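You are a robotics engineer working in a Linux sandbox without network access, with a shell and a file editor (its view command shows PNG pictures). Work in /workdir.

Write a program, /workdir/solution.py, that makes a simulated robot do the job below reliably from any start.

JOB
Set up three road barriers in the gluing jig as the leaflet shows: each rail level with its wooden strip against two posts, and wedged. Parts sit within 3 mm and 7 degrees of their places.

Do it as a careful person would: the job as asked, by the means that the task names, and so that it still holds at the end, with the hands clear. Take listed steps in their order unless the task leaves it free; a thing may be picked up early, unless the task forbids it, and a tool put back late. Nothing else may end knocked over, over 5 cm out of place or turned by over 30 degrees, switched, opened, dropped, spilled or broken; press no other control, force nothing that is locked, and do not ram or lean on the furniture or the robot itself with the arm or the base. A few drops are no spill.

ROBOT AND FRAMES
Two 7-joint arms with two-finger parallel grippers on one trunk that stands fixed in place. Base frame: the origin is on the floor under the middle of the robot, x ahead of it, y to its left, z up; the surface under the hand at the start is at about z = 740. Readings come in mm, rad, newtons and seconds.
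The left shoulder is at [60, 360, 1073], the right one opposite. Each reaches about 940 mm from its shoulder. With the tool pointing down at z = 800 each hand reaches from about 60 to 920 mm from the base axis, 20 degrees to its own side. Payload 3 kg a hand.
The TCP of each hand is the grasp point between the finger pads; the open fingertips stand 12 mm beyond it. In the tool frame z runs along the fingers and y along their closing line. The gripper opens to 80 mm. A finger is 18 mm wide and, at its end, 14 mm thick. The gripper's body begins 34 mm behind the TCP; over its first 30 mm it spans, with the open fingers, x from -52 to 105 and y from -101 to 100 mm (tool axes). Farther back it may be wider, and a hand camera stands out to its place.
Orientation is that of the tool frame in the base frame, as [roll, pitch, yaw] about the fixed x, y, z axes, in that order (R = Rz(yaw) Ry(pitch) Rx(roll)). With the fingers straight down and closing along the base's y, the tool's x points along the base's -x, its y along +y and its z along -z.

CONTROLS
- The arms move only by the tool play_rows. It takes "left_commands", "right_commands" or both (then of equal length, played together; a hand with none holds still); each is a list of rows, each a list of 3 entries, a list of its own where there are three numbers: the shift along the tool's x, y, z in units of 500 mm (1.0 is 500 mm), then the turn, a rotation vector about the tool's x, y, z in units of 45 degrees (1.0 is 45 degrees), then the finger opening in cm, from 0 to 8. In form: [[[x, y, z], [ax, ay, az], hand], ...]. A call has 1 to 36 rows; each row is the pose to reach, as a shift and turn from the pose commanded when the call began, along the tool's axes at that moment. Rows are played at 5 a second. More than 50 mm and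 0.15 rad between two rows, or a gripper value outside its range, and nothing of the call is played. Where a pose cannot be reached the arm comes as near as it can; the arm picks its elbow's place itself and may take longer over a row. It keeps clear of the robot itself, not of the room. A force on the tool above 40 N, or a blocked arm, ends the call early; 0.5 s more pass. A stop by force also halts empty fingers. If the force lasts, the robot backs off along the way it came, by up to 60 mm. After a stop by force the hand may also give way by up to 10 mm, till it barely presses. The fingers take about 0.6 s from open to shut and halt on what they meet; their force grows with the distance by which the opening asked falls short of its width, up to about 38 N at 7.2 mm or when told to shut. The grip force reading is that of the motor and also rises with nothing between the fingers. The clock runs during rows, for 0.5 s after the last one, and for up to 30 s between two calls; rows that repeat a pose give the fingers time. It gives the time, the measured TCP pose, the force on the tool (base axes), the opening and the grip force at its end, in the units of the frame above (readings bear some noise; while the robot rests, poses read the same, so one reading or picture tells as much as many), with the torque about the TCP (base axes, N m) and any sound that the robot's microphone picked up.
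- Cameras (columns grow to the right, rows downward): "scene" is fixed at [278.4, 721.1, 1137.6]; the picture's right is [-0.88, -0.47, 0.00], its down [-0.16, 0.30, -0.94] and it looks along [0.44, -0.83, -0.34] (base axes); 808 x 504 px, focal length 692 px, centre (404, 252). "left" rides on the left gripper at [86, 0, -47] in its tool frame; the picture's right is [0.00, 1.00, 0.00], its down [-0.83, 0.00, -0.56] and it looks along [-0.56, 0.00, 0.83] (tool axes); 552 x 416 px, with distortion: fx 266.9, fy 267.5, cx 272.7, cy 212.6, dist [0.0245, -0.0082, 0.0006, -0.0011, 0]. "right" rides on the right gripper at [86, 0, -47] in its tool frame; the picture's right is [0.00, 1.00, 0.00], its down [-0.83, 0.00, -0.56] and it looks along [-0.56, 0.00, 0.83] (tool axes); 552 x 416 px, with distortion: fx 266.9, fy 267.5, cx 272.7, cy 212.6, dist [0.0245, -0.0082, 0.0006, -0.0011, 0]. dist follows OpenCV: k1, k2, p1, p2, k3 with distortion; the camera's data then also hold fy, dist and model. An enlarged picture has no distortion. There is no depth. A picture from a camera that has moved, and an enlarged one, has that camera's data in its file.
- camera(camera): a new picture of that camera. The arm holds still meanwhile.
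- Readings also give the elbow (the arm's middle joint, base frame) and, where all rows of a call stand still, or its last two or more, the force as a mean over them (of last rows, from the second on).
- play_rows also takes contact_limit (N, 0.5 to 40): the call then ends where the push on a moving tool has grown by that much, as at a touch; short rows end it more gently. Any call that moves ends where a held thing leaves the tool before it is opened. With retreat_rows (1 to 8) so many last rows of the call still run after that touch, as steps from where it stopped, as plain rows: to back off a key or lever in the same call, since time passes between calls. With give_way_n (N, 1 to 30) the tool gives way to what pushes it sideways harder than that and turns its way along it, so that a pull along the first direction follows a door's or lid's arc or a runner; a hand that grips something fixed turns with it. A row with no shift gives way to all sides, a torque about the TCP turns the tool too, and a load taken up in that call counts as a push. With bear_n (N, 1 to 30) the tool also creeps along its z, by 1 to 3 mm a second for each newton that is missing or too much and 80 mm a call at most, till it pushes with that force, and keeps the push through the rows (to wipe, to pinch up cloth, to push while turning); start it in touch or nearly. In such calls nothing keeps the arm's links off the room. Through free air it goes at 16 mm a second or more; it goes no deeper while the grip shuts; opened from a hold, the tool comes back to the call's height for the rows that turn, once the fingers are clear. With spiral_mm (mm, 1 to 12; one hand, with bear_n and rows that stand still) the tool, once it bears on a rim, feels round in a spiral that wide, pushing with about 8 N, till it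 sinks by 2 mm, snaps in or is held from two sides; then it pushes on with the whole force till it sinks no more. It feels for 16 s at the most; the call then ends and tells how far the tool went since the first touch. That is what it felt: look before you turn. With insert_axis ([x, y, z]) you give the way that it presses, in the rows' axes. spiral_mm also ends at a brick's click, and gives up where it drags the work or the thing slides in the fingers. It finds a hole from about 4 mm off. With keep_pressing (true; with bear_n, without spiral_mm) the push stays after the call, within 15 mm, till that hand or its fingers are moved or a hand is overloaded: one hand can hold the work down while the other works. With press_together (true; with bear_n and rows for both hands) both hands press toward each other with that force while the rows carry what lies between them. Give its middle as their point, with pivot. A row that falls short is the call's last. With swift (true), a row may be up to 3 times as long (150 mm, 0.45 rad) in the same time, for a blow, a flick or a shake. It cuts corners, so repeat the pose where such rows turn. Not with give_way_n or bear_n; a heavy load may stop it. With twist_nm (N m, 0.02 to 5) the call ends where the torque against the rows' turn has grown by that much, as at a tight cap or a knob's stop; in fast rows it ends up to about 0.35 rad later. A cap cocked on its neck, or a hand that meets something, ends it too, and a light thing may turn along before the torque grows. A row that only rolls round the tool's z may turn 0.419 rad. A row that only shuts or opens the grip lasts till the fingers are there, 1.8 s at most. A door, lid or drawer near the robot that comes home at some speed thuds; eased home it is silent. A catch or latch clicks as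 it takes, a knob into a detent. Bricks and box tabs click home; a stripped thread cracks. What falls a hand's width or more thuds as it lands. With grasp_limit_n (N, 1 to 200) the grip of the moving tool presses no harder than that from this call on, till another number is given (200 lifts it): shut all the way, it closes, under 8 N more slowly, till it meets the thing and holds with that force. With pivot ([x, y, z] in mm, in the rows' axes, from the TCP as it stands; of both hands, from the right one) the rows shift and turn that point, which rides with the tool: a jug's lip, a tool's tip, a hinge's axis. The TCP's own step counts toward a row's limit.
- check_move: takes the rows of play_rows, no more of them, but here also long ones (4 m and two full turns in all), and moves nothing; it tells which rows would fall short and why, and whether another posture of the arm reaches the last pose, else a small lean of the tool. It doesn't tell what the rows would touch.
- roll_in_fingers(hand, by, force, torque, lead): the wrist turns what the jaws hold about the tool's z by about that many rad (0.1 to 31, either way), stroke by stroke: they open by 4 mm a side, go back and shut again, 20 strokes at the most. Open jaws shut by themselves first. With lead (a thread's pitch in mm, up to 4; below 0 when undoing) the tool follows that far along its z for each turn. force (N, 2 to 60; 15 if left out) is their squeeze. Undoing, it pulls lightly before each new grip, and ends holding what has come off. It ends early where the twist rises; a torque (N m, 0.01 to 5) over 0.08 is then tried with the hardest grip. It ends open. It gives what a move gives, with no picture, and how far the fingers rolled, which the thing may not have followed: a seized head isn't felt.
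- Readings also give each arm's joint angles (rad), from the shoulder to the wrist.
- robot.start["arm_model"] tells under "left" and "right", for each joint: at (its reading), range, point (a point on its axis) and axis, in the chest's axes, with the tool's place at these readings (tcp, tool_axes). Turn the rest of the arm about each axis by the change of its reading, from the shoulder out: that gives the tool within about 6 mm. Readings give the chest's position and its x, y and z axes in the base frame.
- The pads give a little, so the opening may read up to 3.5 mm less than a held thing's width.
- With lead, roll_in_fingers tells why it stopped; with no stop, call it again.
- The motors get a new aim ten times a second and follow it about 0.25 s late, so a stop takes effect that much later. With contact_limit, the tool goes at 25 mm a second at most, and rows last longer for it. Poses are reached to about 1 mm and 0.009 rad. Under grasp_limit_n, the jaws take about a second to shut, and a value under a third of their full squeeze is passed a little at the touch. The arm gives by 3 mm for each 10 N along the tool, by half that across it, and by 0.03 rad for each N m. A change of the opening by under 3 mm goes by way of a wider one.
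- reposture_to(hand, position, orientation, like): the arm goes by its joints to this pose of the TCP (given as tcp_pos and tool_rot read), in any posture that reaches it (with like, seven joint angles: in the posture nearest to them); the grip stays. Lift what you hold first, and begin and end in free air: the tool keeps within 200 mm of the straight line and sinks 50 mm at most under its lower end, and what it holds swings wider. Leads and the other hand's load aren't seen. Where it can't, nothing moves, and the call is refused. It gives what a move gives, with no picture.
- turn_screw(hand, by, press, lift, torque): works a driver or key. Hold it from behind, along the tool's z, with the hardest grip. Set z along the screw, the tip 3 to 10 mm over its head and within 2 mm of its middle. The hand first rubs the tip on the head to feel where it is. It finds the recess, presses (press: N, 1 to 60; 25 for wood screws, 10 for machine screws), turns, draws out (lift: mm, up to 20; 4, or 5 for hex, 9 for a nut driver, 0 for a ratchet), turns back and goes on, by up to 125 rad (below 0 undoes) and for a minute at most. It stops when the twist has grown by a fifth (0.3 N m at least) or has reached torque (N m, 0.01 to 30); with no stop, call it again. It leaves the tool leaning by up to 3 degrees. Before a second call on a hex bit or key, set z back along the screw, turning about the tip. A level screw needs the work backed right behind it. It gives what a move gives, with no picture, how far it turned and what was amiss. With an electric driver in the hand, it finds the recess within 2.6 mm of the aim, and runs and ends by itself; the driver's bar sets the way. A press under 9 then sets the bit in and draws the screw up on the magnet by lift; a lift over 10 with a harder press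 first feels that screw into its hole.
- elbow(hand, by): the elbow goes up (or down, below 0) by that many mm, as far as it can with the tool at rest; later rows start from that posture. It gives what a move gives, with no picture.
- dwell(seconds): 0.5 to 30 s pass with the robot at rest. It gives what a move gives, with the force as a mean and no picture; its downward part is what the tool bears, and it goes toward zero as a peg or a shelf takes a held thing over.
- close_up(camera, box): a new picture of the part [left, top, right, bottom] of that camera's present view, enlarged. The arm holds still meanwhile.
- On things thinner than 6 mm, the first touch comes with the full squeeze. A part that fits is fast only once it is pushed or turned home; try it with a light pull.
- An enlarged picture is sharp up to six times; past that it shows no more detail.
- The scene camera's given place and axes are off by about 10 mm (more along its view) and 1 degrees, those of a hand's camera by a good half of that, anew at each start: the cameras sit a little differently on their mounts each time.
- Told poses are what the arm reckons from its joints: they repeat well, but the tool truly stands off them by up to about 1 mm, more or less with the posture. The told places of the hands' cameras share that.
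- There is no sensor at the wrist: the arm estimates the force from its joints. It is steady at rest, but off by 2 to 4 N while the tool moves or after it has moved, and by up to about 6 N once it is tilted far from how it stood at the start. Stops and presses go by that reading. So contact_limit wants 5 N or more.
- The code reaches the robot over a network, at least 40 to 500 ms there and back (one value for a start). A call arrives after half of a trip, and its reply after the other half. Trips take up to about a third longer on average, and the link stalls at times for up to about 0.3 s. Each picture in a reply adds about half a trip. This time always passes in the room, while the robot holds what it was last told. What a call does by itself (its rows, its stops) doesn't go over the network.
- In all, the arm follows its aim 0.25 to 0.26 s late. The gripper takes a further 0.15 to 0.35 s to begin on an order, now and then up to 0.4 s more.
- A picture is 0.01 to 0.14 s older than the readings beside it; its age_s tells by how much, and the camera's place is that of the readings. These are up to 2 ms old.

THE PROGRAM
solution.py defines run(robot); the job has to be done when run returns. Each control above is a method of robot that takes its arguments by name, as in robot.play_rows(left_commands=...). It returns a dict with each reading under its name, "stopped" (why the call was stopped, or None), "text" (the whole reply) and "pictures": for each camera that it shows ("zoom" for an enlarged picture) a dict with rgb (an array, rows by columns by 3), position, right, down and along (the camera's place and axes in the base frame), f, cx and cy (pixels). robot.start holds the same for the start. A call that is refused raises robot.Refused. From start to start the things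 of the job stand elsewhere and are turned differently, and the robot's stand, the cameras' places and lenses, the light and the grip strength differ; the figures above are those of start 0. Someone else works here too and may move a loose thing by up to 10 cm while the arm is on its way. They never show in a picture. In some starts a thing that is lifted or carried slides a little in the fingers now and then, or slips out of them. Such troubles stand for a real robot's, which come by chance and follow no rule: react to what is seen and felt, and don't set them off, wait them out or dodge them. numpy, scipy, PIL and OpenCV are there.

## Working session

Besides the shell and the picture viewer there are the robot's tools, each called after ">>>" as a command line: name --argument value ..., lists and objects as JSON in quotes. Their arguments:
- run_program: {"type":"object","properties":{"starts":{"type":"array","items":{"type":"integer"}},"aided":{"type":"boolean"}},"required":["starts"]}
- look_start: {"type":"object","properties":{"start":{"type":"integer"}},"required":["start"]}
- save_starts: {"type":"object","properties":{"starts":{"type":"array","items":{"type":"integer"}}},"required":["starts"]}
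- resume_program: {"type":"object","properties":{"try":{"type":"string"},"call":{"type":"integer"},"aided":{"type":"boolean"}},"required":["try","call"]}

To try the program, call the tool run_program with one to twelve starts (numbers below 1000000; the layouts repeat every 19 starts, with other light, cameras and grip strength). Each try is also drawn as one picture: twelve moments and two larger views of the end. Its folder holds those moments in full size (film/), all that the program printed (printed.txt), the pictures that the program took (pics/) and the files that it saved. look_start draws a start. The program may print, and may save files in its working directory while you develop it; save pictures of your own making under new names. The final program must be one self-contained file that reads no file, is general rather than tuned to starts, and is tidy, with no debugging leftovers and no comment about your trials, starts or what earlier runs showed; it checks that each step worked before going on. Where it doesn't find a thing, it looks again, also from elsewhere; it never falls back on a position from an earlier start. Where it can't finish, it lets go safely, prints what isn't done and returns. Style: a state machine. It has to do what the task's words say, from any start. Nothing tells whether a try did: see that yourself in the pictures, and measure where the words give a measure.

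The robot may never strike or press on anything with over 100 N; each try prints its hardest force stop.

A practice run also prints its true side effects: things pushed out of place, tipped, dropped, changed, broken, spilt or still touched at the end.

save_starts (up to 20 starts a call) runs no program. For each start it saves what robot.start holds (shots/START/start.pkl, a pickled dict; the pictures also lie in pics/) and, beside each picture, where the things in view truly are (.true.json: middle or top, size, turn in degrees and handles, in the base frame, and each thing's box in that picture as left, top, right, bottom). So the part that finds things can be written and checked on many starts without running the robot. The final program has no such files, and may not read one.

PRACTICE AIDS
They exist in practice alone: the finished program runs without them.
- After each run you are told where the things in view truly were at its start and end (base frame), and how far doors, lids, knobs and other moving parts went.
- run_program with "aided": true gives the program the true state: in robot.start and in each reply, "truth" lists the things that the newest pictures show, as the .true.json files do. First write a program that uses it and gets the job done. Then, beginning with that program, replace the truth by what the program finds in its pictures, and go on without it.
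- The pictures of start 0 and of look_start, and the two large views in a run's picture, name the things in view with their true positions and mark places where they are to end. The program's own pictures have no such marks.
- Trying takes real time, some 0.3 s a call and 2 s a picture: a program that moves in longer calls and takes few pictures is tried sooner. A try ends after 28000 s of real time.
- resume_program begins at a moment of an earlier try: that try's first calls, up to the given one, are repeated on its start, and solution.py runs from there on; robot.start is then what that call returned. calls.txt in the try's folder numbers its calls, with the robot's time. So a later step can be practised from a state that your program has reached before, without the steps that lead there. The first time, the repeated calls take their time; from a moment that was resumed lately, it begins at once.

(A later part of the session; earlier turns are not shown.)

```bash
cd /workdir; sed -n 1,380p src/h_job.py
```

```text
# ---------------------------------------------------------------- the state machine

# The way into each place as (x, z) offsets in the jig's frame: two stops to look, then the last stretch.
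WAYS_IN = {"post": [(0, 36), (0, 10), (0, -1.5)],
           "rail": [(-1.2, 40), (-1.2, 20), (-1.0, 12), (0, 6), (0, -1.5)],
           "wedge": [(-1.8, 44), (-1.2, 26), (-1.0, 14), (-0.4, -2.5)]}
MOST_TROUBLES, MOST_MOVES = 30, 70
# How far the jig may be drawn from where it stood.
JIG_LEEWAY = 44.0


class Job:
    """Each state is a method that returns the next state."""

    def __init__(self, robot):
        self.bench = Bench()
        self.rig = Rig(robot, self.bench)
        self.wide_views, self.set_downs, self.calibrated = [], [], False
        self.plan = self.hand = self.load = self.last_seen = self.attempt = None
        self.fix, self.troubles, self.moves, self.leeway = np.eye(4), 0, 0, JIG_LEEWAY

    def run(self):
        state = self.calibrate
        while state != self.finish:
            try:
                state = state()
            except Exception as trouble:
                print(f"Trouble in {state.__name__}: {trouble}")
                self.troubles += 1
                state = self.recover if self.troubles < MOST_TROUBLES else self.finish
        self.finish()

    # ------------------------------------------------------------ moving

    def parked(self, hand):
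        return max(apart(self.rig.aims[hand], PARKS[hand])) < 5

    def space(self, hand):
        other = OTHER[hand]
        extra = [BERTHS[other]] if self.parked(other) else self.rig.gripper(other)
        return Space(self.bench, self.rig.chains[hand], extra)

    def go(self, hand, goal):
        if max(apart(self.rig.aims[hand], goal)) > 1.5:
            load = self.load if hand == self.hand else None
            opening = max(self.rig.width(hand), self.rig.openings[hand])
            self.rig.move(hand, self.space(hand).route(self.rig.aims[hand], goal, opening, load))

    def untwist(self, hand):
        if self.rig.twisted(hand):
            self.go(hand, UNTWIST_AT[hand])
            self.rig.untwist(hand)

    def park(self, hand):
        if not self.parked(hand):
            self.untwist(hand)
            self.go(hand, PARKS[hand])

    def ready(self, hand):
        """Takes the other hand out of the way and puts this arm's joints in order."""
        self.park(OTHER[hand])
        self.untwist(hand)

    def visit(self, hand, station):
        """Brings a hand to a place to look from, or a little short of it; tells whether it could."""
        space = Space(self.bench, self.rig.chains[hand], [BERTHS[OTHER[hand]]])
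        for tool in (shift(x=-back) @ station for back in (0, 40, 80, 120)):
            if np.isfinite(space.strain(tool)[0]) and min(space.body_gap(tool), space.finger_gap(tool, OPEN)) > 15:
                self.ready(hand)
                self.go(hand, tool)
                return True
        return False

    def carried(self, tool):
        """The tool pose, raised till the held part clears everything on the bench."""
        bottom = self.load.at(tool @ self.load.frame).bottom
        return shift(z=self.bench.table + CARRY_HEIGHTS[self.load.kind] - bottom) @ tool

    def check_grip(self):
        if self.rig.width(self.hand) < 2.0:
            raise Trouble(f"the {self.load.kind} is no longer in the fingers")

    def close_on(self, plan, tool):
        """Feels its way to a grip and closes the fingers there."""
        rig, hand, kind = self.rig, plan.hand, plan.part.kind
        rig.grip(hand, plan.opening)
        by_the_tips = kind == "rail" and not plan.grip.firm
        touched = rig.feel(hand, [backed(tool, back) for back in [55, 4.5, 3, 1.5, 0] + [-1.5, -3] * by_the_tips], 6.5)
        if touched and (inverse(tool) @ rig.aims[hand])[2, 3] < -2.5:
            raise Trouble(f"the fingers met something above the {kind}")
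        rig.shut(hand)
        if not -4.5 < rig.width(hand) - plan.grip.width < 2.5:
            raise Trouble(f"the fingers did not close on the {kind}")

    def let_go(self):
        """Opens the fingers a little, draws them off the part and opens them wide."""
        rig, hand = self.rig, self.hand
        width = rig.width(hand) + 1.5
        opening = self.space(hand).crowding(rig.aims[hand], width, (3.2, 1.8))[1]
        self.load = None
        rig.grip(hand, max(opening, width + 2.5))
        if rig.feel(hand, [backed(rig.aims[hand], 30)], 12):
            raise Trouble("the open fingers caught on something")
        rig.move(hand, rig.line(hand, shift(z=35) @ rig.aims[hand]))
        rig.grip(hand, OPEN)

    # ------------------------------------------------------------ looking

    def register(self, view, others=()):
        """Corrects a view's pose by the jig that it shows; gives the correction, or None."""
        seen, merit = self.bench.match_jig(view, others)
        if merit < 0.45:
            return None
        fix = self.bench.jig.frame @ inverse(seen.frame)
        view.frame, view.tool = fix @ view.frame, fix @ view.tool
        view.blockers = [thing.at(fix @ thing.frame) for thing in view.blockers[:2]] + view.blockers[2:]
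        return fix

    def recheck(self, hand, part):
        """Looks closely at a known part; tells whether it is still there."""
        return self.bench.update(part, self.rig.zoom(hand, part.box, 14))

    def scan(self, hand, thorough=False):
        """Checks the known things under a hand's camera and makes out new parts."""
        bench, view = self.bench, self.rig.look(hand)
        bench.track(view)
        for part in bench.loose():
            if view.scale(part.middle) > 0.6 and view.open_to(part.skin[::20]).mean() > 0.8:
                self.recheck(hand, part)
        for colour in ("blue", "red", "dark"):
            tried = []
            while len(tried) < 14:
                patch = next((points for points in bench.blobs(view, colour)
                              if all(np.linalg.norm(points.mean(0) - old) > 8 for old in tried)), None)
                if patch is None:
                    break
                tried.append(patch.mean(0))
                length = np.linalg.norm(np.ptp(patch, axis=0))
                kinds = {"blue": ["rail"] * (length > 62).item(), "red": ["wedge"],
                         "dark": ["rail"] * (length > 90).item() + ["post"] * (length < 190).item()}[colour]
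                self.make_out(hand, patch, [kind for kind in kinds if kind in bench.missing()], thorough)
        return view

    def make_out(self, hand, patch, kinds, thorough):
        if kinds:
            view = self.rig.zoom(hand, patch, 32)
            part, merit = better(*(self.bench.recognise(kind, [view], patch, None, thorough) for kind in kinds))
            if merit > LIKELY - 0.1 * thorough and judge(part, [view], self.bench.things())[1] > 0.5:
                part.views, part.doubtful = [view], unclear(part, merit, [view])
                self.bench.parts.append(part)

    def views_around(self, spot, distance, directions):
        """Brings a camera to look at a spot from one direction after another; yields its hand each time."""
        for yaw, pitch in directions:
            for hand in sorted(HANDS, key=lambda hand: -SIDE[hand] * spot[1]):
                if self.visit(hand, camera_aimed(spot, distance, yaw * SIDE[hand], pitch)):
                    yield hand
                    break

    def settle_doubts(self):
        """Looks from two more sides at each doubtful part that is still wanted; keeps those that are borne out."""
        bench = self.bench
        doubtful = [part for part in bench.parts if part.doubtful]
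        for part in sorted(doubtful, key=lambda part: -judge(part, part.views[-1:])[0]):
            views = []
            if part.kind in bench.missing():
                hands = self.views_around(part.middle, 260, ((-50, 35), (20, 35), (-20, 15), (0, 45)))
                views = [self.rig.zoom(hand, part.box, 25) for hand in itertools.islice(hands, 2)]
            bench.parts.remove(part)
            if views:
                others = bench.things()
                seen, merit = bench.either_way(bench.refit(part, views, (6, 3, 1.5, 0.8), others), views, others)
                if merit < SURE:
                    seen, merit = better((seen, merit), bench.recognise(part.kind, views, part.skin, None, True))
                if merit > LIKELY and bench.could_be(seen, views):
                    seen.views = views
                    bench.parts.append(seen)

    def measure_load(self, views):
        """Finds how the held part sits in the fingers; the first view is that of its own hand."""
        tool, others = views[0].tool, self.bench.things()
        expected = self.load.at(tool @ self.load.frame)
        axes = np.kron(np.eye(2), tool[:3, :3])
        pinched = axes @ np.diag([0.2, 1.0, 0.2, 6000, 2000, 6000]) @ axes.T

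        def tried(guess, reaches):
            thing, merit = best_fit([guess], views, reaches, pinched, others)
            return thing, merit - 0.002 * sum(miss(thing.kind, thing.frame, expected.frame))

        seen, merit = tried(expected, (2.5, 1.2, 0.6))
        if merit < 0.8 or max(miss(seen.kind, seen.frame, expected.frame)) > 2.5:
            guesses = [seen, fit(expected, views, (8, 6, 4), pinched, others)]
            for angles in np.arange(-17, 18).reshape(7, 5) * (1.2 if expected.kind == "rail" else 3):
                slid = expected.at(turned(expected.frame, about(tool[:3, 1], angles[2]), tool[:3, 3]))
                turns = [about(tool[:3, 1], angle) @ expected.frame[:3, :3] for angle in angles]
                spots = grid(slid.middle, (18, 0, 18), 1.5, tool[:3, :3].T)
                guesses += sweep(slid.kind, views, turns, spots, 1.0, False, 1)
            seen, merit = better(*(tried(guess, (2, 1, 0.6)) for guess in guesses))
        if merit < 0.3:
            raise Trouble(f"the {expected.kind} is not seen in the fingers")
        self.load, self.last_seen = seen.at(inverse(tool) @ seen.frame), seen.middle
        return seen

    def measure_at_jig(self, goal):
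        """Measures the held part against the jig; gives its pose."""
        self.check_grip()
        rig, hand = self.rig, self.hand
        held = self.load.at(self.fix @ rig.aims[hand] @ self.load.frame)
        both = np.vstack([held.box, held.at(goal).box])
        views = [rig.zoom(hand, both, 25)]
        fix = self.register(views[0], [held])
        if fix is None:
            raise Trouble("the jig is not where it was")
        self.fix = fix
        return self.measure_load(views + self.jig_view(OTHER[hand], both, [held]))

    def jig_view(self, hand, points, others=()):
        """What a hand sees of a spot over the jig, as a list of one view or none."""
        view = self.rig.zoom(hand, points, 40)
        return [] if self.register(view, others) is None else [view]

    def sight_jaws(self, hand):
        view = self.rig.look(hand)
        jaws = Thing("jaws", view.tool)
        spots = grid(jaws.middle, (16, 16, 28), 2.0, view.frame[:3, :3].T)
        seen = fit(sweep("jaws", [view.without_blockers()], [view.tool[:3, :3]], spots, 1.5)[0], [view],
                   (2.5, 1.5, 1), UNTURNED)
        self.rig.mounts[hand] = inverse(view.told) @ jaws.frame @ inverse(seen.frame) @ view.frame
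        views = [self.rig.zoom(hand, carry(jaws.frame, solid.corners), 7).without_blockers()
                 for solid in jaws.shape.solids[::2]]
        seen, merit = best_fit([jaws], views, (1.5, 1, 0.5))
        if merit < 0.3:
            self.rig.mounts[hand] = np.eye(4)
            raise Trouble(f"the {hand} camera does not show its fingers")
        self.wide_views.append(self.rig.look(hand))
        return [(view, seen) for view in views]

    def sight_jig(self, hand, jig):
        view = self.rig.zoom(hand, jig.box, 15)
        turns = yaws([jig.frame[:3, :3]], (-3, -1.5, 0, 1.5, 3))
        guesses = sweep("jig", [view], turns, grid(jig.middle, (24, 24, 6), 3.0), 2.5, False, 2)
        seen, merit = best_fit(guesses, [view], (4, 2.5, 1.5, 0.8), FREE, self.bench.parts)
        return [(view, seen)] if merit > 0.45 else []

    def look_for(self, name, centre, reach, angles, slack):
        """Finds a fixture in the pictures at hand, or else in new ones and farther afield."""
        bench = self.bench
        found = bench.find_fixture(name, self.wide_views[2:], centre, reach, angles, slack)
        bench.fixtures[name] = found[0]
        if found[1] < 0.53:
            self.wide_views += [self.rig.look(hand) for hand in self.views_around(centre, 480, ((0, 45), (-30, 45)))]
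            found = better(*(bench.find_fixture(name, self.wide_views[2:], centre, wider * reach, angles, slack)
                             for wider in (1, 2.2)))
            bench.fixtures[name] = found[0]

    def look_over_jig(self):
        """Finds anew, from two sides, where the jig stands and which of its places are filled."""
        bench, views = self.bench, []
        for hand, pitch in zip(HANDS, (47, 28)):
            if self.visit(hand, camera_aimed(bench.jig.middle, 300, -35 * SIDE[hand], pitch)):
                views.append(self.rig.zoom(hand, bench.jig.box))
                seen, merit = bench.match_jig(views[-1])
                if merit < 0.6:
                    bench.track(self.rig.look(hand))
                    views[-1] = self.rig.zoom(hand, bench.jig.box)
                    seen, merit = bench.match_jig(views[-1])
                if merit > 0.45:
                    bench.slide(bench.jig, seen.frame)
        bench.slide(bench.jig, fit(bench.jig, views, (2, 1, 0.8), FLAT, bench.parts).frame)
        views = [view for view in views if self.register(view) is not None]
        if not views:
            self.calibrated = False
            raise Trouble("the jig is not where it was")
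        before, bench.parts = bench.things(), bench.loose()
        for place, (kind, _) in enumerate(PLACES):
            seat, others = Thing(kind, bench.goal(place)), [old for old in before if bench.place_of(old) != place]
            part, merit = bench.find_in(seat, views, others)
            if merit > 0.45 and not sits_at(part, seat.frame):
                part, merit = bench.find_in(seat, views + self.jig_view(views[-1].hand, part.box), others)
            if merit > 0.45 and bench.could_be(part, views):
                part.views = views
                bench.parts.append(part)

    # ------------------------------------------------------------ states

    def calibrate(self):
        """Finds the jig, and from it and the fingers how each camera sits on its mount."""
        rig, bench = self.rig, self.bench
        sightings, self.wide_views = [], []
        for hand in HANDS:
            rig.openings[hand] = OPEN
            self.park(hand)
            sightings += self.sight_jaws(hand)
        for ahead in (520, 420, 620):
            for hand in HANDS:
                self.go(hand, camera_station((ahead, 190 * SIDE[hand], bench.table + 350), 0, 26))
                self.wide_views.append(rig.look(hand))
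            jig = better(*(bench.find_fixture("jig", [view], (680, -40, bench.table), (200, 260), ANY_YAW, 7)
                           for view in self.wide_views[-2:]))[0]
            seen = [self.sight_jig(hand, jig) for hand in HANDS]
            if any(seen):
                break
        else:
            raise Trouble("the jig is not in sight")
        sightings += sum(seen, [])
        jig = sightings[-1][1]
        bench.fixtures["jig"] = jig = jig.at(pose(about(EZ, heading(jig.frame[:, 0])),
                                                  (*jig.frame[:2, 3], bench.table)))
        for hand in HANDS:
            side = SIDE[hand]
            for yaw, pitch in ((-10, 42), (-45, 54), (-88, 36), (-60, 18)):
                if self.visit(hand, camera_aimed(jig.middle + (-40, 45 * side, 0), 300, yaw * side, pitch)):
                    sightings += self.sight_jig(hand, jig)
        if any(sum(view.hand == hand for view, _ in sightings) < 4 for hand in HANDS):
            raise Trouble("too few good pictures of the jig")
        for _ in range(2):
            rig.mounts, jig.frame = solve_mounts(sightings, jig)
            for view in self.wide_views + [view for view, _ in sightings]:
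                view.frame = view.told @ rig.mounts[view.hand]
            sightings = [(view, fit(jig if seen.kind == "jig" else seen.at(view.tool), [view], (2.2, 1.3, 0.7)))
                         for view, seen in sightings]
        bench.table = jig.frame[2, 3]
        return self.find_fixtures

    def find_fixtures(self):
        """Finds the two boards, the leaflet and the sample, and sees what the jig holds."""
        bench = self.bench
        for name, offset, reach, angles, slack in (
                ("post board", (0, 300, 0), (120, 120), ANY_YAW, 6),
                ("rail board", (0, -300, 0), (120, 120), ANY_YAW, 6),
                ("leaflet", (300, 0, 0), (130, 220), range(-36, 37, 6), 6),
                ("sample", (78, 0, BOARD_TOP), (20, 30), range(-21, 22, 3), 3)):
            if name not in bench.fixtures:
                base = bench.fixtures["rail board"].frame if name == "sample" else shift(*bench.jig.frame[:3, 3])
                self.look_for(name, carry(base, offset), np.array(reach), heading(base[:, 0]) + angles, slack)
        bench.parts = []
        self.look_over_jig()
        self.calibrated = True
        return self.survey

    def survey(self):
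        """Looks over the bench, from more and more places beside the jig, till every part is found."""
        bench = self.bench
        rounds = [((-70, 370), (-200, 200)), ((-20, 170), (-250, 420), (-260, 0)),
                  ((20, 300), (-110, 40), (-120, 520), (-330, 220))]
        for number, spots in enumerate(rounds):
            for hand, (x, y) in itertools.product(HANDS[::-1], spots):
                eye = bench.jig.frame[:3, 3] + (x, y * SIDE[hand], 330)
                eye[1] = np.clip(eye[1], bench.wall + ELBOW_RADIUS + 25, 520)
                if (number == 0 or bench.missing()) and self.visit(hand, camera_station(eye, 0, 20)):
                    self.wide_views = self.wide_views[-15:] + [self.scan(hand, number == 2)]
            for name, thing in bench.fixtures.items():
                if name != "jig":
                    thing.frame = fit(thing, self.wide_views, (3, 1.5), FLAT, bench.things(thing)).frame
            bench.find_wall(self.wide_views)
            bench.map_cloth(self.wide_views)
            self.settle_doubts()
            if not bench.missing():
                break
        return self.choose

    def search(self):
        """Looks for a lost part around where it was last seen."""
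        spot = np.r_[self.last_seen[:2], self.bench.table]
        for number, hand in enumerate(self.views_around(spot, 310, ((0, 22), (-60, 30), (20, 35)))):
            self.scan(hand, number > 0)
            self.settle_doubts()
            if not self.bench.missing():
                return self.choose
        return self.survey

    def choose(self):
        """Picks the next move."""
        bench = self.bench
        self.moves, self.attempt = self.moves + 1, None
        if self.moves > MOST_MOVES:
            return self.finish
        if not bench.empty_places():
            return self.inspect
        place = bench.next_place()
```

```bash
cd /workdir; sed -n 381,710p src/h_job.py
```

```text
        kind = PLACES[place][0]
        if self.leeway > 5 and not Planner(self.rig, bench, Thing(kind, bench.goal(place)), bench.parts).reaches(place):
            return self.clear_before_jig
        planners = [Planner(self.rig, bench, part) for part in bench.loose()]
        fitting = [planner for planner in planners if planner.part.kind == kind]
        on_jig = [planner for planner in planners if bench.jig.gaps(planner.part.skin - 6 * EZ).min() < -2]
        self.plan = (cheapest(Planner(self.rig, bench, part).set_aside() for part in bench.covering(place)[-1:])
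                     or self.best_plan([planner for planner in on_jig if planner in fitting], place)
                     or cheapest(planner.set_aside() for planner in on_jig)
                     or cheapest(self.dig_out(planner.part) for planner in on_jig)
                     or self.best_plan(fitting, place)
                     or self.make_room(planners, fitting))
        if self.plan is None:
            bench.parts = [part for part in bench.parts if bench.place_of(part) is not None]
            bench.cloth_give += 20
            self.last_seen, self.troubles = None, self.troubles + MOST_TROUBLES // 4
            raise Trouble(f"no {kind} can be brought to its place")
        return self.fetch

    def best_plan(self, planners, place):
        plan = cheapest(planner.direct(place) for planner in planners)
        for way, worth in ((Planner.handed_over, 40), (Planner.slid_clear, 56),
                           (Planner.relayed, 55 if PLACES[place][0] != "rail" else 150)):
            for planner in sorted(planners, key=lambda planner: tilt(planner.part.frame)):
                if plan is None or plan.cost > worth and not self.was_set_down(planner.part):
                    plan = cheapest([plan, way(planner, place)])
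        return plan

    def dig_out(self, stray):
        """Where seated parts keep the fingers from a stray part on the jig, takes out the topmost of them."""
        bench = self.bench

        def freed_by(parts):
            return any(Planner(self.rig, bench, stray, parts).all_takes(stray.frame, (0, 7, 14)).values())

        needed = sorted((part for part in bench.parts if bench.place_of(part) is not None), key=bench.place_of)
        if not freed_by(needed):
            return None
        for part in list(needed):
            rest = [other for other in needed if other is not part]
            if not any(part in bench.covering(bench.place_of(other)) for other in rest) and freed_by(rest):
                needed = rest
        return cheapest(Planner(self.rig, bench, part).set_aside() for part in needed[-1:])

    def make_room(self, planners, wanted):
        """Moves a wanted part out of a tight spot, or else the part that stands nearest to one."""
        def crowd(planner):
            return min((other.part.gaps(planner.part.skin).min() for other in wanted), default=np.inf)

        plans = (planner.set_aside() for planner in sorted(planners, key=crowd)
                 if crowd(planner) < 90 and not self.was_set_down(planner.part))
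        return next(filter(None, plans), None)

    def was_set_down(self, part):
        return any(kind == part.kind and np.linalg.norm(part.middle - middle) < 8 for kind, middle in self.set_downs)

    def clear_before_jig(self):
        """The jig stands too far off; takes away the parts that it would meet when drawn nearer."""
        bench = self.bench
        way = bench.jig.at(shift(-self.leeway - 20, 0, -10) @ bench.jig.frame)
        self.plan = cheapest(Planner(self.rig, bench, part, (), [way]).set_aside() for part in bench.loose()
                             if min(thing.gaps(part.skin).min() for thing in (way, bench.jig)) < 3)
        return self.fetch if self.plan else self.draw_jig

    def draw_jig(self):
        """Grips a socket of the jig and slides the jig toward the robot."""
        rig, bench, jig = self.rig, self.bench, self.bench.jig
        planner = Planner(rig, bench, jig)
        plan = planner.moved_to(shift(x=-self.leeway) @ jig.frame, planner.all_takes(jig.frame))
        if plan is None:
            self.leeway = 0
            return self.choose
        self.hand = hand = plan.hand
        self.ready(hand)
        self.attempt = jig.frame @ plan.grip.take
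        self.go(hand, backed(self.attempt))
        fix = self.register(rig.zoom(hand, self.attempt[None, :3, 3], 70))
        if fix is None:
            raise Trouble("the jig is not where it was")
        self.close_on(plan, inverse(fix) @ self.attempt)
        start = rig.aims[hand]
        rig.feel(hand, [shift(x=-self.leeway) @ start], 25)
        gone = start[0, 3] - rig.aims[hand][0, 3]
        self.leeway -= max(gone, 10)
        bench.slide(jig, shift(x=-gone) @ jig.frame)
        self.let_go()
        return self.inspect

    def fetch(self):
        """Goes to the chosen part and looks at it once more from above it."""
        plan = self.plan
        hand, part, grip = plan.hand, plan.part, plan.grip
        self.hand, self.last_seen, self.fix, planned = hand, part.middle, np.eye(4), part.frame
        self.ready(hand)
        self.attempt = part.frame @ grip.take
        edge_on = part.kind == "rail" and grip.firm
        self.go(hand, shift(*-28 * edge_on * part.frame[:2, 0]) @ backed(self.attempt))
        if not self.recheck(hand, part) or part.doubtful:
            self.bench.failures.append(self.attempt)
            return self.search
        twins = alike(part.kind, part.frame)
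        if part.kind == "wedge" and tilt(planned) > 30:
            twins.append(part.frame @ WEDGE_FLIP)
        part.frame = min(twins, key=lambda twin: apart(twin, planned)[1])
        if max(miss(part.kind, part.frame, planned)) > 3.5:
            return self.choose
        return self.slide_clear if plan.sliding else self.pick_up

    def slide_clear(self):
        """Presses the fingertips on a rail that lies in a tight spot and slides it into the open."""
        rig, hand, rail = self.rig, self.hand, self.plan.part
        rig.grip(hand, self.plan.opening)
        if not rig.feel(hand, [backed(rail.frame @ self.plan.grip.take, back) for back in (55, 6, 3, 0, -3, -6)], 6):
            raise Trouble("the fingertips did not meet the rail")
        pressed = shift(z=-3.5) @ rig.aims[hand]
        rig.move(hand, [pressed])
        rig.feel(hand, [shift(*(self.plan.goal - rail.frame)[:2, 3]) @ pressed], 15)
        rail.frame = shift(*(rig.aims[hand] - pressed)[:2, 3]) @ rail.frame
        rail.views, rail.doubtful, self.last_seen = [], True, rail.middle
        rig.move(hand, rig.line(hand, shift(z=1.5 * HOVER) @ rig.aims[hand]))
        rig.grip(hand, OPEN)
        return self.choose if self.recheck(hand, rail) and not rail.doubtful else self.search

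    def pick_up(self):
        """Grips the chosen part and lifts it."""
        rig, plan = self.rig, self.plan
        hand, part, grip = plan.hand, plan.part, plan.grip
        tool = part.frame @ grip.take
        self.close_on(plan, tool)
        self.bench.parts.remove(part)
        self.load = part.at(inverse(rig.aims[hand]) @ tool @ inverse(grip.frame))
        self.load.frame[1, 3] = inverse(grip.frame)[1, 3]
        if rig.feel(hand, [shift(z=26) @ rig.aims[hand]], 12):
            raise Trouble(f"the {part.kind} did not come free")
        rig.move(hand, rig.line(hand, self.carried(rig.aims[hand])))
        self.check_grip()
        return self.hand_over if plan.taker else self.set_down if plan.place is None else self.set_in

    def hand_over(self):
        """Holds the rail out; the other hand takes it by its faces."""
        rig, giver, taker, grip = self.rig, self.hand, OTHER[self.hand], self.plan.taker
        self.go(giver, Planner(rig, self.bench, self.load).meeting(giver, self.plan.grip.frame, grip))
        for hands in ([giver], [giver, taker]):
            self.check_grip()
            box = carry(rig.aims[giver], self.load.box)
            rail = self.measure_load([rig.zoom(hand, box) for hand in hands])
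            between = inverse(rig.aims[giver]) @ rail.frame @ grip.frame
            crowding = 5 - GRIPPER.gaps(carry(between, GRIPPER.skin)).min()
            if crowding > 22:
                raise Trouble("the rail has slid too far to be handed over")
            tool = rail.frame @ shift(y=np.sign(grip.frame[1, 0]) * max(crowding, 0)) @ grip.frame
            if taker not in hands:
                self.go(taker, tool @ shift(60, 0, -45))
                rig.move(taker, rig.line(taker, tool @ shift(10, 0, -35)))
        rig.grip(taker, 24)
        if rig.feel(taker, [backed(tool, 28), tool], 8):
            raise Trouble("the taking hand met something")
        rig.shut(taker)
        if not 2.0 < rig.width(taker) < 10:
            raise Trouble("the taking hand missed the rail")
        self.hand, self.load = taker, rail.at(inverse(tool) @ rail.frame)
        rig.grip(giver, 40)
        rig.move(giver, rig.line(giver, rig.aims[giver] @ shift(5, 0, -25)))
        rig.openings[giver] = OPEN
        rig.move(giver, rig.line(giver, rig.aims[giver] @ shift(110, 0, -30)))
        self.park(giver)
        return self.set_in

    def set_down(self):
        """Puts the held part on the table and looks how it has come to rest."""
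        rig, hand, goal = self.rig, self.hand, self.plan.goal
        self.attempt = goal @ inverse(self.load.frame)
        self.go(hand, self.carried(self.attempt))
        for height in (12, -5):
            self.check_grip()
            box = carry(rig.aims[hand], self.load.box)
            views = [rig.zoom(hand, box, 14)] + self.jig_view(OTHER[hand], np.vstack([box, self.bench.jig.box]))
            self.measure_load(views)
            tool = goal @ inverse(self.load.frame)
            if rig.feel(hand, [shift(z=z) @ tool for z in (height + 15, height)], 5.5):
                break
        part = self.load.at(rig.aims[hand] @ self.load.frame)
        self.let_go()
        part.doubtful = part.kind == "wedge"
        self.bench.parts.append(part)
        self.set_downs.append((part.kind, part.middle))
        return self.choose if self.recheck(hand, part) and not part.doubtful else self.search

    def set_in(self):
        """Lines the held part up with its place by sight and lowers it in by touch."""
        rig, hand, goal, kind = self.rig, self.hand, self.plan.goal, self.load.kind
        offsets = [shift(*self.bench.jig.frame[:3, :3] @ (x, 0, z)) for x, z in WAYS_IN[kind]]

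        def tool(offset):
            return inverse(self.fix) @ offset @ goal @ inverse(self.load.frame)

        self.attempt = tool(np.eye(4))
        self.go(hand, self.carried(tool(offsets[0])))
        for _ in range(4):
            self.measure_at_jig(goal)
            space, home = self.space(hand), goal @ inverse(self.load.frame)
            if min(space.body_gap(home), space.finger_gap(home, rig.width(hand) + 4)) < -0.5:
                raise Trouble(f"the {kind} has slid too far in the fingers")
            rig.feel(hand, [tool(offset) for offset in offsets[:2]], 7)
            if max(miss(kind, self.measure_at_jig(goal).frame, offsets[1] @ goal)) < 2.5:
                self.press_home([tool(offset) for offset in offsets[1:]], tool(np.eye(4))[2, 3])
                part = self.measure_at_jig(goal)
                if sits_at(part, goal):
                    self.let_go()
                    self.bench.parts.append(part)
                    return self.verify
            rig.feel(hand, [shift(z=tool(offsets[0])[2, 3] - rig.aims[hand][2, 3]) @ rig.aims[hand]], 15)
        raise Trouble(f"the {kind} does not go into its place")

    def press_home(self, way, height):
        """Lowers the held part; where it sticks on a chamfer above its seat, works it round in a small circle."""
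        rig, hand = self.rig, self.hand
        rig.feel(hand, way, 10)
        for radius in (0.7, 1.3):
            if 1.3 < rig.reading(hand)[2, 3] - height < 14:
                pressed = shift(z=rig.reading(hand)[2, 3] - 2.0 - way[-1][2, 3]) @ way[-1]
                rig.play(hand, [shift(*radius * about(EZ, turn)[0]) @ pressed for turn in range(0, 450, 45)])
                rig.feel(hand, [pressed, way[-1]], 10)

    def verify(self):
        """Checks that the part stayed in its place when the fingers left it."""
        bench, part = self.bench, self.bench.parts[-1]
        views = [self.rig.zoom(self.hand, part.box, 30)]
        self.register(views[0])
        views += self.jig_view(OTHER[self.hand], part.box)
        seen, merit = bench.find_in(part.at(bench.goal(self.plan.place)), views, bench.things(part))
        part.frame, part.views = seen.frame, views
        if merit < 0.4:
            bench.parts.remove(part)
            raise Trouble(f"the {part.kind} did not stay in its place")
        same_step = any(PLACES[place][0] == part.kind for place in bench.empty_places())
        nudged = apart(self.fix @ bench.jig.frame, bench.jig.frame)[0] > 2.5
        return self.choose if same_step and part.kind != "rail" and not nudged else self.inspect

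    def inspect(self):
        """Checks all that has been set into the jig so far."""
        self.look_over_jig()
        if not self.bench.empty_places():
            return self.finish
        return self.search if self.bench.missing() else self.choose

    def recover(self):
        """Gets the hands free and clear, then goes on from what can be seen."""
        rig = self.rig
        if self.load and rig.width(self.hand) < 2.0:
            self.load, self.last_seen = None, rig.aims[self.hand][:3, 3]
        elif self.attempt is not None:
            self.bench.failures.append(self.attempt)
        if self.plan and self.plan.part in self.bench.loose():
            self.plan.part.doubtful = True
        self.attempt = None
        self.withdraw()
        if self.load:
            return self.unload if self.plan is None or self.plan.place is None else self.put_away
        return self.take_stock

    def take_stock(self):
        """After a trouble, looks at the jig and at the spot where it happened."""
        if not self.calibrated:
            return self.calibrate
        self.look_over_jig()
        return self.survey if self.last_seen is None else self.search

    def withdraw(self):
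        rig = self.rig
        for hand in sorted(HANDS, key=lambda hand: hand == self.hand):
            empty = not (self.load and hand == self.hand)
            if empty and rig.openings[hand] == 0:
                rig.grip(hand, rig.width(hand) + 8)
            with suppress(Trouble):
                if empty and apart(*rig.aims.values())[0] < 150:
                    rig.feel(hand, [backed(rig.aims[hand], 30), rig.aims[hand] @ shift(110, 0, -50)], 15)
                elif empty and rig.aims[hand][2, 3] < self.bench.table + 80:
                    rig.feel(hand, [backed(rig.aims[hand], 30)], 15)
            with suppress(Trouble):
                rise = self.bench.table + 160 - rig.aims[hand][2, 3]
                if rise > 3:
                    rig.feel(hand, [shift(z=rise) @ rig.aims[hand]], 15)
            if empty and rig.openings[hand] < OPEN:
                rig.grip(hand, OPEN)

    def put_away(self):
        """Plans to leave the held part on the table, so that it can be gripped afresh."""
        self.ready(self.hand)
        grip = Grip(inverse(self.load.frame), None, self.rig.width(self.hand), 0, False)
        planner = Planner(self.rig, self.bench, self.load)
        self.plan = planner.onto_table({self.hand: [(0, grip, 0)]}, planner.resting_turns())
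        if self.plan is None:
            return self.unload
        self.set_down()
        return self.take_stock

    def unload(self):
        """Lowers whatever the fingers hold onto a bare spot of the table, by touch alone."""
        if self.load:
            self.ready(self.hand)
            self.last_seen = Planner(self.rig, self.bench, self.load).table_spots()[0]
            tool = tool_pose(self.last_seen + FINGERTIP * EZ, -45 * SIDE[self.hand])
            self.go(self.hand, shift(z=150) @ tool)
            self.rig.feel(self.hand, [tool], 6)
            self.let_go()
        return self.take_stock

    def finish(self):
        """Lets go of what is still held, takes the hands clear and tells what is not done."""
        for step in (self.withdraw, self.unload, lambda: self.park("left"), lambda: self.park("right")):
            try:
                step()
            except Exception as trouble:
                print(f"Trouble while taking the hands clear: {trouble}")
        empty = self.bench.empty_places() if self.calibrated else range(len(PLACES))
        for kind in NEEDED:
            count = sum(PLACES[place][0] == kind for place in empty)
            if count:
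                print(f"Not done: {count} of {NEEDED[kind]} {kind}s are not in place.")
        if not empty:
            print("All three barriers are set up and wedged.")


def run(robot):
    Job(robot).run()
```

```bash
cd /workdir; cat src/e_rig.py; cat dev/build.sh; cat dev/replay.py; ls dev data/jobs runs | head -120
```

```text
class Rig:
    """The robot's controls and cameras, in terms of poses."""

    CAMERA = pose(np.array([[0, -0.8269, -0.56235], [1, 0, 0], [0, -0.56235, 0.8269]]), (85.65, 0, -47.75))

    def __init__(self, robot, bench):
        self.robot, self.bench, self.readings = robot, bench, dict(robot.start)
        chest = np.array(robot.start["chest position"])
        self.chains = {hand: Chain(robot.start["arm_model"][hand], chest, SIDE[hand]) for hand in HANDS}
        self.aims = {hand: self.reading(hand) for hand in HANDS}
        self.sureness = {hand: 1 for hand in HANDS}
        self.openings = {hand: OPEN for hand in HANDS}
        self.mounts = {hand: np.eye(4) for hand in HANDS}
        self.casts, self.lenses = {}, {}

    def reading(self, hand):
        return pose(Rotation.from_euler("xyz", self.readings[hand + "_tool_rot"]).as_matrix(),
                    self.readings[hand + "_tcp_pos"])

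    def width(self, hand):
        return self.readings[hand + "_grip_width"]

    def force(self, hand):
        return np.array(self.readings[hand + "_force"])

    def fingers(self, hand, tool):
        return [Thing("finger", tool @ pose(about(EZ, turn)) @ shift(y=self.width(hand) / 2), FINGER)
                for turn in (0, 180)]

    def gripper(self, hand):
        return [Thing("gripper", self.aims[hand], GRIPPER)] + self.fingers(hand, self.aims[hand])

    def _learn(self, hand, tool, weight):
        """Draws the record of the commanded pose toward a reading, unless the tool is being pushed."""
        if np.linalg.norm(self.force(hand)) < 4.5:
            self.sureness[hand] = min(self.sureness[hand] + weight, 6)
            error, share = inverse(self.aims[hand]) @ tool, weight / self.sureness[hand]
            self.aims[hand] = self.aims[hand] @ pose(spin(share * rotvec(error[:3, :3])), share * error[:3, 3])

    def _send(self, hand, path, **options):
        steps = [inverse(self.aims[hand]) @ goal for goal in path]
        rows = [[(step[:3, 3] / 500).tolist(), (np.degrees(rotvec(step[:3, :3])) / 45).tolist(),
                 float(self.openings[hand]) / 10] for step in steps]
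        try:
            self.readings.update(self.robot.play_rows(**{hand + "_commands": rows}, **options))
        except self.robot.Refused as refusal:
            raise Trouble(f"a move was refused: {refusal}")

    def _elbow_room(self, hand):
        return self.readings[hand + "_elbow"][1] - self.bench.wall - ELBOW_RADIUS

    def _safe_count(self, hand, path):
        """How many of these poses can be played before the elbow might reach the wall; a near one is raised first."""
        if self._elbow_room(hand) < 50:
            with suppress(self.robot.Refused):
                self.readings.update(self.robot.elbow(hand=hand, by=150))
        wrists = np.array([carry(tool, -330 * EZ) for tool in [self.aims[hand]] + path[:20]])
        travel = np.linalg.norm((wrists[1:] - wrists[0]) * (1, 1, 0.3), axis=1)
        return max((np.maximum.accumulate(travel) < self._elbow_room(hand) - 10).sum(), 1)

    def play(self, hand, path, **options):
        """Plays a list of poses; tells whether the robot stopped before the end."""
        while path:
            count = self._safe_count(hand, path)
            poses, path = [self.aims[hand]] + path[:count], path[count:]
            self._send(hand, poses[1:], **options)
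            tool = self.reading(hand)
            if self.readings["stopped"]:
                way = [a @ pose(spin(share * rotvec(a[:3, :3].T @ b[:3, :3])), share * (inverse(a) @ b)[:3, 3])
                       for a, b in zip(poses, poses[1:]) for share in np.linspace(0, 1, 40)]
                nearest = min(way, key=lambda frame: sum(apart(frame, tool)))
                self.aims[hand], self.sureness[hand] = nearest if max(apart(nearest, tool)) < 3 else tool, 1
                return True
            shortfall = max(apart(poses[-1], tool)) - 0.45 * np.linalg.norm(self.force(hand))
            self.aims[hand] = poses[-1]
            if shortfall > 3:
                self.aims[hand], self.sureness[hand] = tool, 0
            self._learn(hand, tool, 1)
            if shortfall > 9:
                raise Trouble(f"the {hand} arm fell short of its aim")
        return False

    def line(self, hand, goal, step=25.0):
        return self.chains[hand].between(self.aims[hand], goal, step)

    def move(self, hand, path):
        if self.play(hand, path + path[-1:]):
            raise Trouble(f"the {hand} arm was stopped: {self.readings['stopped']}")

    def feel(self, hand, goals, limit):
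        """Goes slowly by way of these poses; tells whether it touched something."""
        legs = zip([self.aims[hand]] + goals, goals)
        path = [frame for leg in legs for frame in self.chains[hand].between(*leg, 10.0, 3.0)]
        return self.play(hand, path, contact_limit=limit)

    def grip(self, hand, opening):
        self.openings[hand] = min(opening, OPEN)
        self._send(hand, [self.aims[hand]] * 4)

    def shut(self, hand):
        """Closes the fingers softly, then squeezes with their full force."""
        self.openings[hand] = 0
        for limit in (7, 200):
            self._send(hand, [self.aims[hand]] * 4, grasp_limit_n=limit)

    def _view(self, hand, picture):
        tool = camera_pose(picture) @ inverse(self.CAMERA)
        self._learn(hand, tool, 1.5)
        view = View(picture, hand, self.mounts[hand], self.casts[hand],
                    self.fingers(hand, tool) + self.gripper(OTHER[hand]))
        view.tool = tool
        return view

    def look(self, hand):
        picture = self.robot.camera(camera=hand)["pictures"][hand]
        if hand not in self.casts:
            self.casts[hand] = colour_cast(np.asarray(picture["rgb"], np.uint8))
        view = self._view(hand, picture)
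        self.lenses[hand] = view.f, view.centre, view.size
        return view

    def zoom(self, hand, points, margin=10.0):
        """An enlarged picture of these points, with a margin in mm."""
        f, centre, size = self.lenses[hand]
        seen = carry(inverse(self.aims[hand] @ self.CAMERA @ self.mounts[hand]), points)
        depth = np.maximum(seen[:, 2:], 10)
        low = np.clip((centre + f * (seen[:, :2] - margin) / depth).min(0), 0, size)
        high = np.clip((centre + f * (seen[:, :2] + margin) / depth).max(0), 0, size)
        half = size / 2 * max(((high - low) / size).max(), 1 / 6)
        middle = np.clip((low + high) / 2, half, size - half)
        box = np.r_[middle - half, middle + half].round().tolist()
        return self._view(hand, self.robot.close_up(camera=hand, box=box)["pictures"]["zoom"])

    def twisted(self, hand):
        """Whether the arm has wandered from the posture with its elbow straight up."""
        return not -0.35 < self.readings[hand + "_joint angles"][2] < 0.7

    def untwist(self, hand):
        """Brings the arm back to that posture; the hand has to be in free air."""
        tool = self.aims[hand]
        joints, reached = self.chains[hand].solve(tool)
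        if reached[0]:
            with suppress(self.robot.Refused):
                self.readings.update(self.robot.reposture_to(
                    hand=hand, position=tool[:3, 3].tolist(), like=joints[0].tolist(),
                    orientation=Rotation.from_matrix(tool[:3, :3]).as_euler("xyz").tolist()))
                self.aims[hand], self.sureness[hand] = self.reading(hand), 1


def camera_station(eye, yaw, pitch):
    """The tool pose that puts the hand camera at a place, looking pitch degrees ahead of straight down."""
    rot = about(EZ, yaw) @ about(EY, 34.2 - pitch) @ DOWN
    return pose(rot, np.asarray(eye, float) - rot @ Rig.CAMERA[:3, 3])


def camera_aimed(target, distance, yaw, pitch):
    return camera_station(target + distance * about(EZ, yaw) @ about(EY, -pitch) @ EZ, yaw, pitch)


def solve_mounts(sightings, jig):
    """The cameras' true mounts and the jig's pose that agree best with all pictures of jaws and jig."""
    terms = []
    for view, thing in sightings:
        points, normals, weights = measure(thing, view, 0.8)
        errors = ((carry(thing.frame, points) - view.eye) * normals).sum(1)
        weights = weights / (1 + (errors / 0.25) ** 2)
        weights = np.sqrt(weights / max(weights.sum(), 30)) * (4 if thing.kind == "jaws" else 1)
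        terms.append((view, thing.kind, points, normals @ view.frame[:3, :3] * weights[:, None]))

    def unpack(values):
        mounts = {hand: pose(spin(six[3:] / 300), six[:3]) for hand, six in zip(HANDS, values[:12].reshape(2, 6))}
        return mounts, jig.frame @ pose(spin(EZ * values[15] / 100), values[12:15])

    def errors(values):
        mounts, frame = unpack(values)
        return np.concatenate([0.02 * values] + [
            (carry(inverse(view.told @ mounts[view.hand]) @ (frame if kind == "jig" else view.tool), points)
             * normals).sum(1) for view, kind, points, normals in terms])

    return unpack(least_squares(errors, np.zeros(16)).x)


#!/bin/bash
# dev/build.sh            -> clean solution.py ;  dev/build.sh dev [STOP_AT] -> with logging harness
cd /workdir
if [ "$1" = dev ]; then (cat src/*.py; echo; echo "STOP_AT='$2'"; cat dev/wrap.py) > solution.py; else cat src/*.py > solution.py; fi
python3 -m py_compile solution.py && rm -rf __pycache__
"""replay a recorded run: exec this, then job=replay('runs/xxx', upto=N); hooks log to /tmp/replay.txt"""
exec(open('/workdir/dev/lib.py').read())
STOP_AT=''
exec(compile(open('/workdir/dev/wrap.py').read(),'/workdir/dev/wrap.py','exec'))
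def load(d):
    f=open(d+'/rec.pkl','rb'); start=pickle.load(f); calls=[]
    try:
        while 1: calls.append(pickle.load(f))
    except Exception: pass
    return start,calls
def decode(o): return dict(o,pictures={c:dict(p,rgb=cv2.imdecode(p['rgb'],-1)) for c,p in o['pictures'].items()})
class Replay:
    class Refused(Exception): pass
    def __init__(s,d,upto): s.start,s.calls=load(d); s.upto=min(upto,len(s.calls)); _G.n=0; _G.truth=s.start.get('truth',[])
    def __getattr__(s,name):
        def call(**k):
            if _G.n>=s.upto: raise _Stop
            n,k0,o=s.calls[_G.n]
            if n!=name: print('diverged at',_G.n,n,name); raise _Stop
            _G.n+=1; _G.truth=o.get('truth',_G.truth)
            return decode(o)
        return call
def replay(d,upto=99999,out='/tmp/replay.txt'):
    _G.f=open(out,'w'); _G.t0=time.time(); job=_G.job=Job(Replay(d,upto))
    try: job.run()
    except _Stop: pass
    return job
import copy
def save(job,name):
    r=job.rig.robot; job.rig.robot=None; pickle.dump(job,open(f'/tmp/{name}.job','wb')); job.rig.robot=r
def restore(name): return pickle.load(open(f'/tmp/{name}.job','rb'))
def crop(v,im,P,half=70):
    c=v.project(np.array(P,float)).round().astype(int); h2=half*3//4
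    c=np.clip(c,(half,h2),v.size-(half,h2)); return cv2.resize(im[c[1]-h2:c[1]+h2,c[0]-half:c[0]+half],(552,416),interpolation=cv2.INTER_CUBIC)
def plan_map(job,things=(),size=1.0):
    """top view: cloth heights and things"""
    b=job.bench; W,H=1400,900; im=np.full((H,W,3),255,np.uint8)
    def uv(p): return np.stack([700-p[...,1],1150-p[...,0]],-1).round().astype(int)
    c=b.cloth[np.argsort(b.cloth[:,2])]
    for p in c:
        col=cv2.applyColorMap(np.uint8([[(p[2]-b.table)/170*255]]),cv2.COLORMAP_JET)[0,0][::-1].tolist(); u=uv(p)
        cv2.rectangle(im,tuple(u-4),tuple(u+3),col,-1)
    for t in b.things()+list(things):
        u=uv(carry(t.frame,t.shape.points if len(t.shape.points)>150 else t.shape.skin)); u=u[(u>=0).all(1)&(u<(W,H)).all(1)]; im[u[:,1],u[:,0]]=0
    return im
FITS=[]
_bf2=best_fit
def best_fit(guesses,views,reaches,hold=FREE,others=()):
    r=_bf(guesses,views,reaches,hold,others); who=sys._getframe(1).f_code.co_name
    if who!='refit':
        FITS.append((_G.n,who,guesses[0].at(guesses[0].frame),list(views),[o.at(o.frame) for o in others],r[0].at(r[0].frame),r[1])); _log('    ',who,'%.2f'%r[1],_desc(r[0]))
    return r
def keep_fits(name,ns):
    F=[f for f in FITS if f[0] in ns]
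    for f in F:
        for v in f[3]: v._layers={}
    pickle.dump(F,open(f'/tmp/{name}.fits','wb'))
def get_fits(name):
    F=pickle.load(open(f'/tmp/{name}.fits','rb'))
    for f in F:
        for t in [f[2],f[5]]+f[4]: t.shape=SHAPES[t.kind]
        for v in f[3]: v._colours=None
    return F
def quiet():
    global best_fit
    best_fit=_bf; _G.f=open('/tmp/quiet.txt','w')
_CASES[0]=False
_SH=dict(SHAPES,finger=FINGER,gripper=GRIPPER)
def ut(p): return Thing(p[0],p[1].copy(),_SH[p[0]])
def uv(d):
    v=View.__new__(View); v.__dict__.update(d); v.rgb=cv2.imdecode(d['rgb'],-1); v.blockers=[ut(p) for p in d['blockers']]; v.frame=v.frame.copy()
    v.tone=cv2.GaussianBlur(16*np.sqrt(v.rgb+np.float32(8)),(0,0),0.8); v._colours,v._layers=None,{}
    return v
def cases(what,pat='*'):
    for p in sorted(glob.glob(f'/workdir/runs/{pat}/cases.pkl')):
        f=open(p,'rb')
        while 1:
            try: c=pickle.load(f)
            except Exception: break
            if c['what']==what: c['run']=p.split('/')[-2].replace('start',''); yield c
def bench_of(c):
    b=Bench(); b.table=c['table']
    for t in map(ut,c['things']):
        if t.kind in NEEDED: b.parts.append(t)
        else: b.fixtures[t.kind]=t
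    _G.truth=c['truth']; return b
def true_of(c,t):
    L=[u for u in c['truth'] if _KINDS.get(u['name'])==t.kind]
    return min(L,key=lambda u:np.linalg.norm(u['centre']-t.middle)) if L else dict(centre=[0,0,0],tilt=0,yaw=0)
data/jobs:
cal_017_start2.job
cal_017_start5.job
cal_017_start8.job
cal_018_start19.job
cal_018_start22.job
cal_018_start23.job
cal_018_start25.job
cal_019_start10.job
cal_019_start9.job
cal_021_start11.job
cal_021_start12.job
cal_022_start13.job
cal_022_start14.job
cal_022_start15.job
cal_022_start16.job
cal_022_start18.job
cal_022_start36.job
s11.job
s19.job
s22.job
s8.job
s9.job

dev:
all.py
b_cal.py
b_fix.py
b_load.py
b_plan.py
b_rail.py
b_reg.py
ba.py
brief.sh
build.sh
calls.py
dump_cal.py
ed.py
fitjig.py
fitparts.py
harvest.py
lib.py
mont.py
pics.py
replay.py
shape2.py
shapefit.py
src_v1
src_v2
src_v3
src_v4
src_v5
src_v6
src_v7
src_v8
src_v9
states.sh
wrap.py
xlib.py

runs:
001_start0
003_start0
004_start4
005_start4
006_start0
006_start1
006_start2
006_start3
006_start4
006_start5
006_start6
006_start7
006_start8
007_start1
008_start1
009_start8
010_start8
011_start8
012_start8
013_start0
013_start1
013_start2
013_start3
014_start3
015_start0
015_start1
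015_start3
015_start4
016_start1
016_start5
016_start6
016_start7
017_start2
017_start5
017_start7
017_start8
018_start19
018_start22
018_start23
018_start25
019_start10
019_start11
019_start12
019_start9
021_start11
021_start12
021_start17
021_start18
022_start13
022_start14
022_start15
022_start16
022_start18
022_start36
023_start13
024_start20
024_start21
024_start24
024_start26
```

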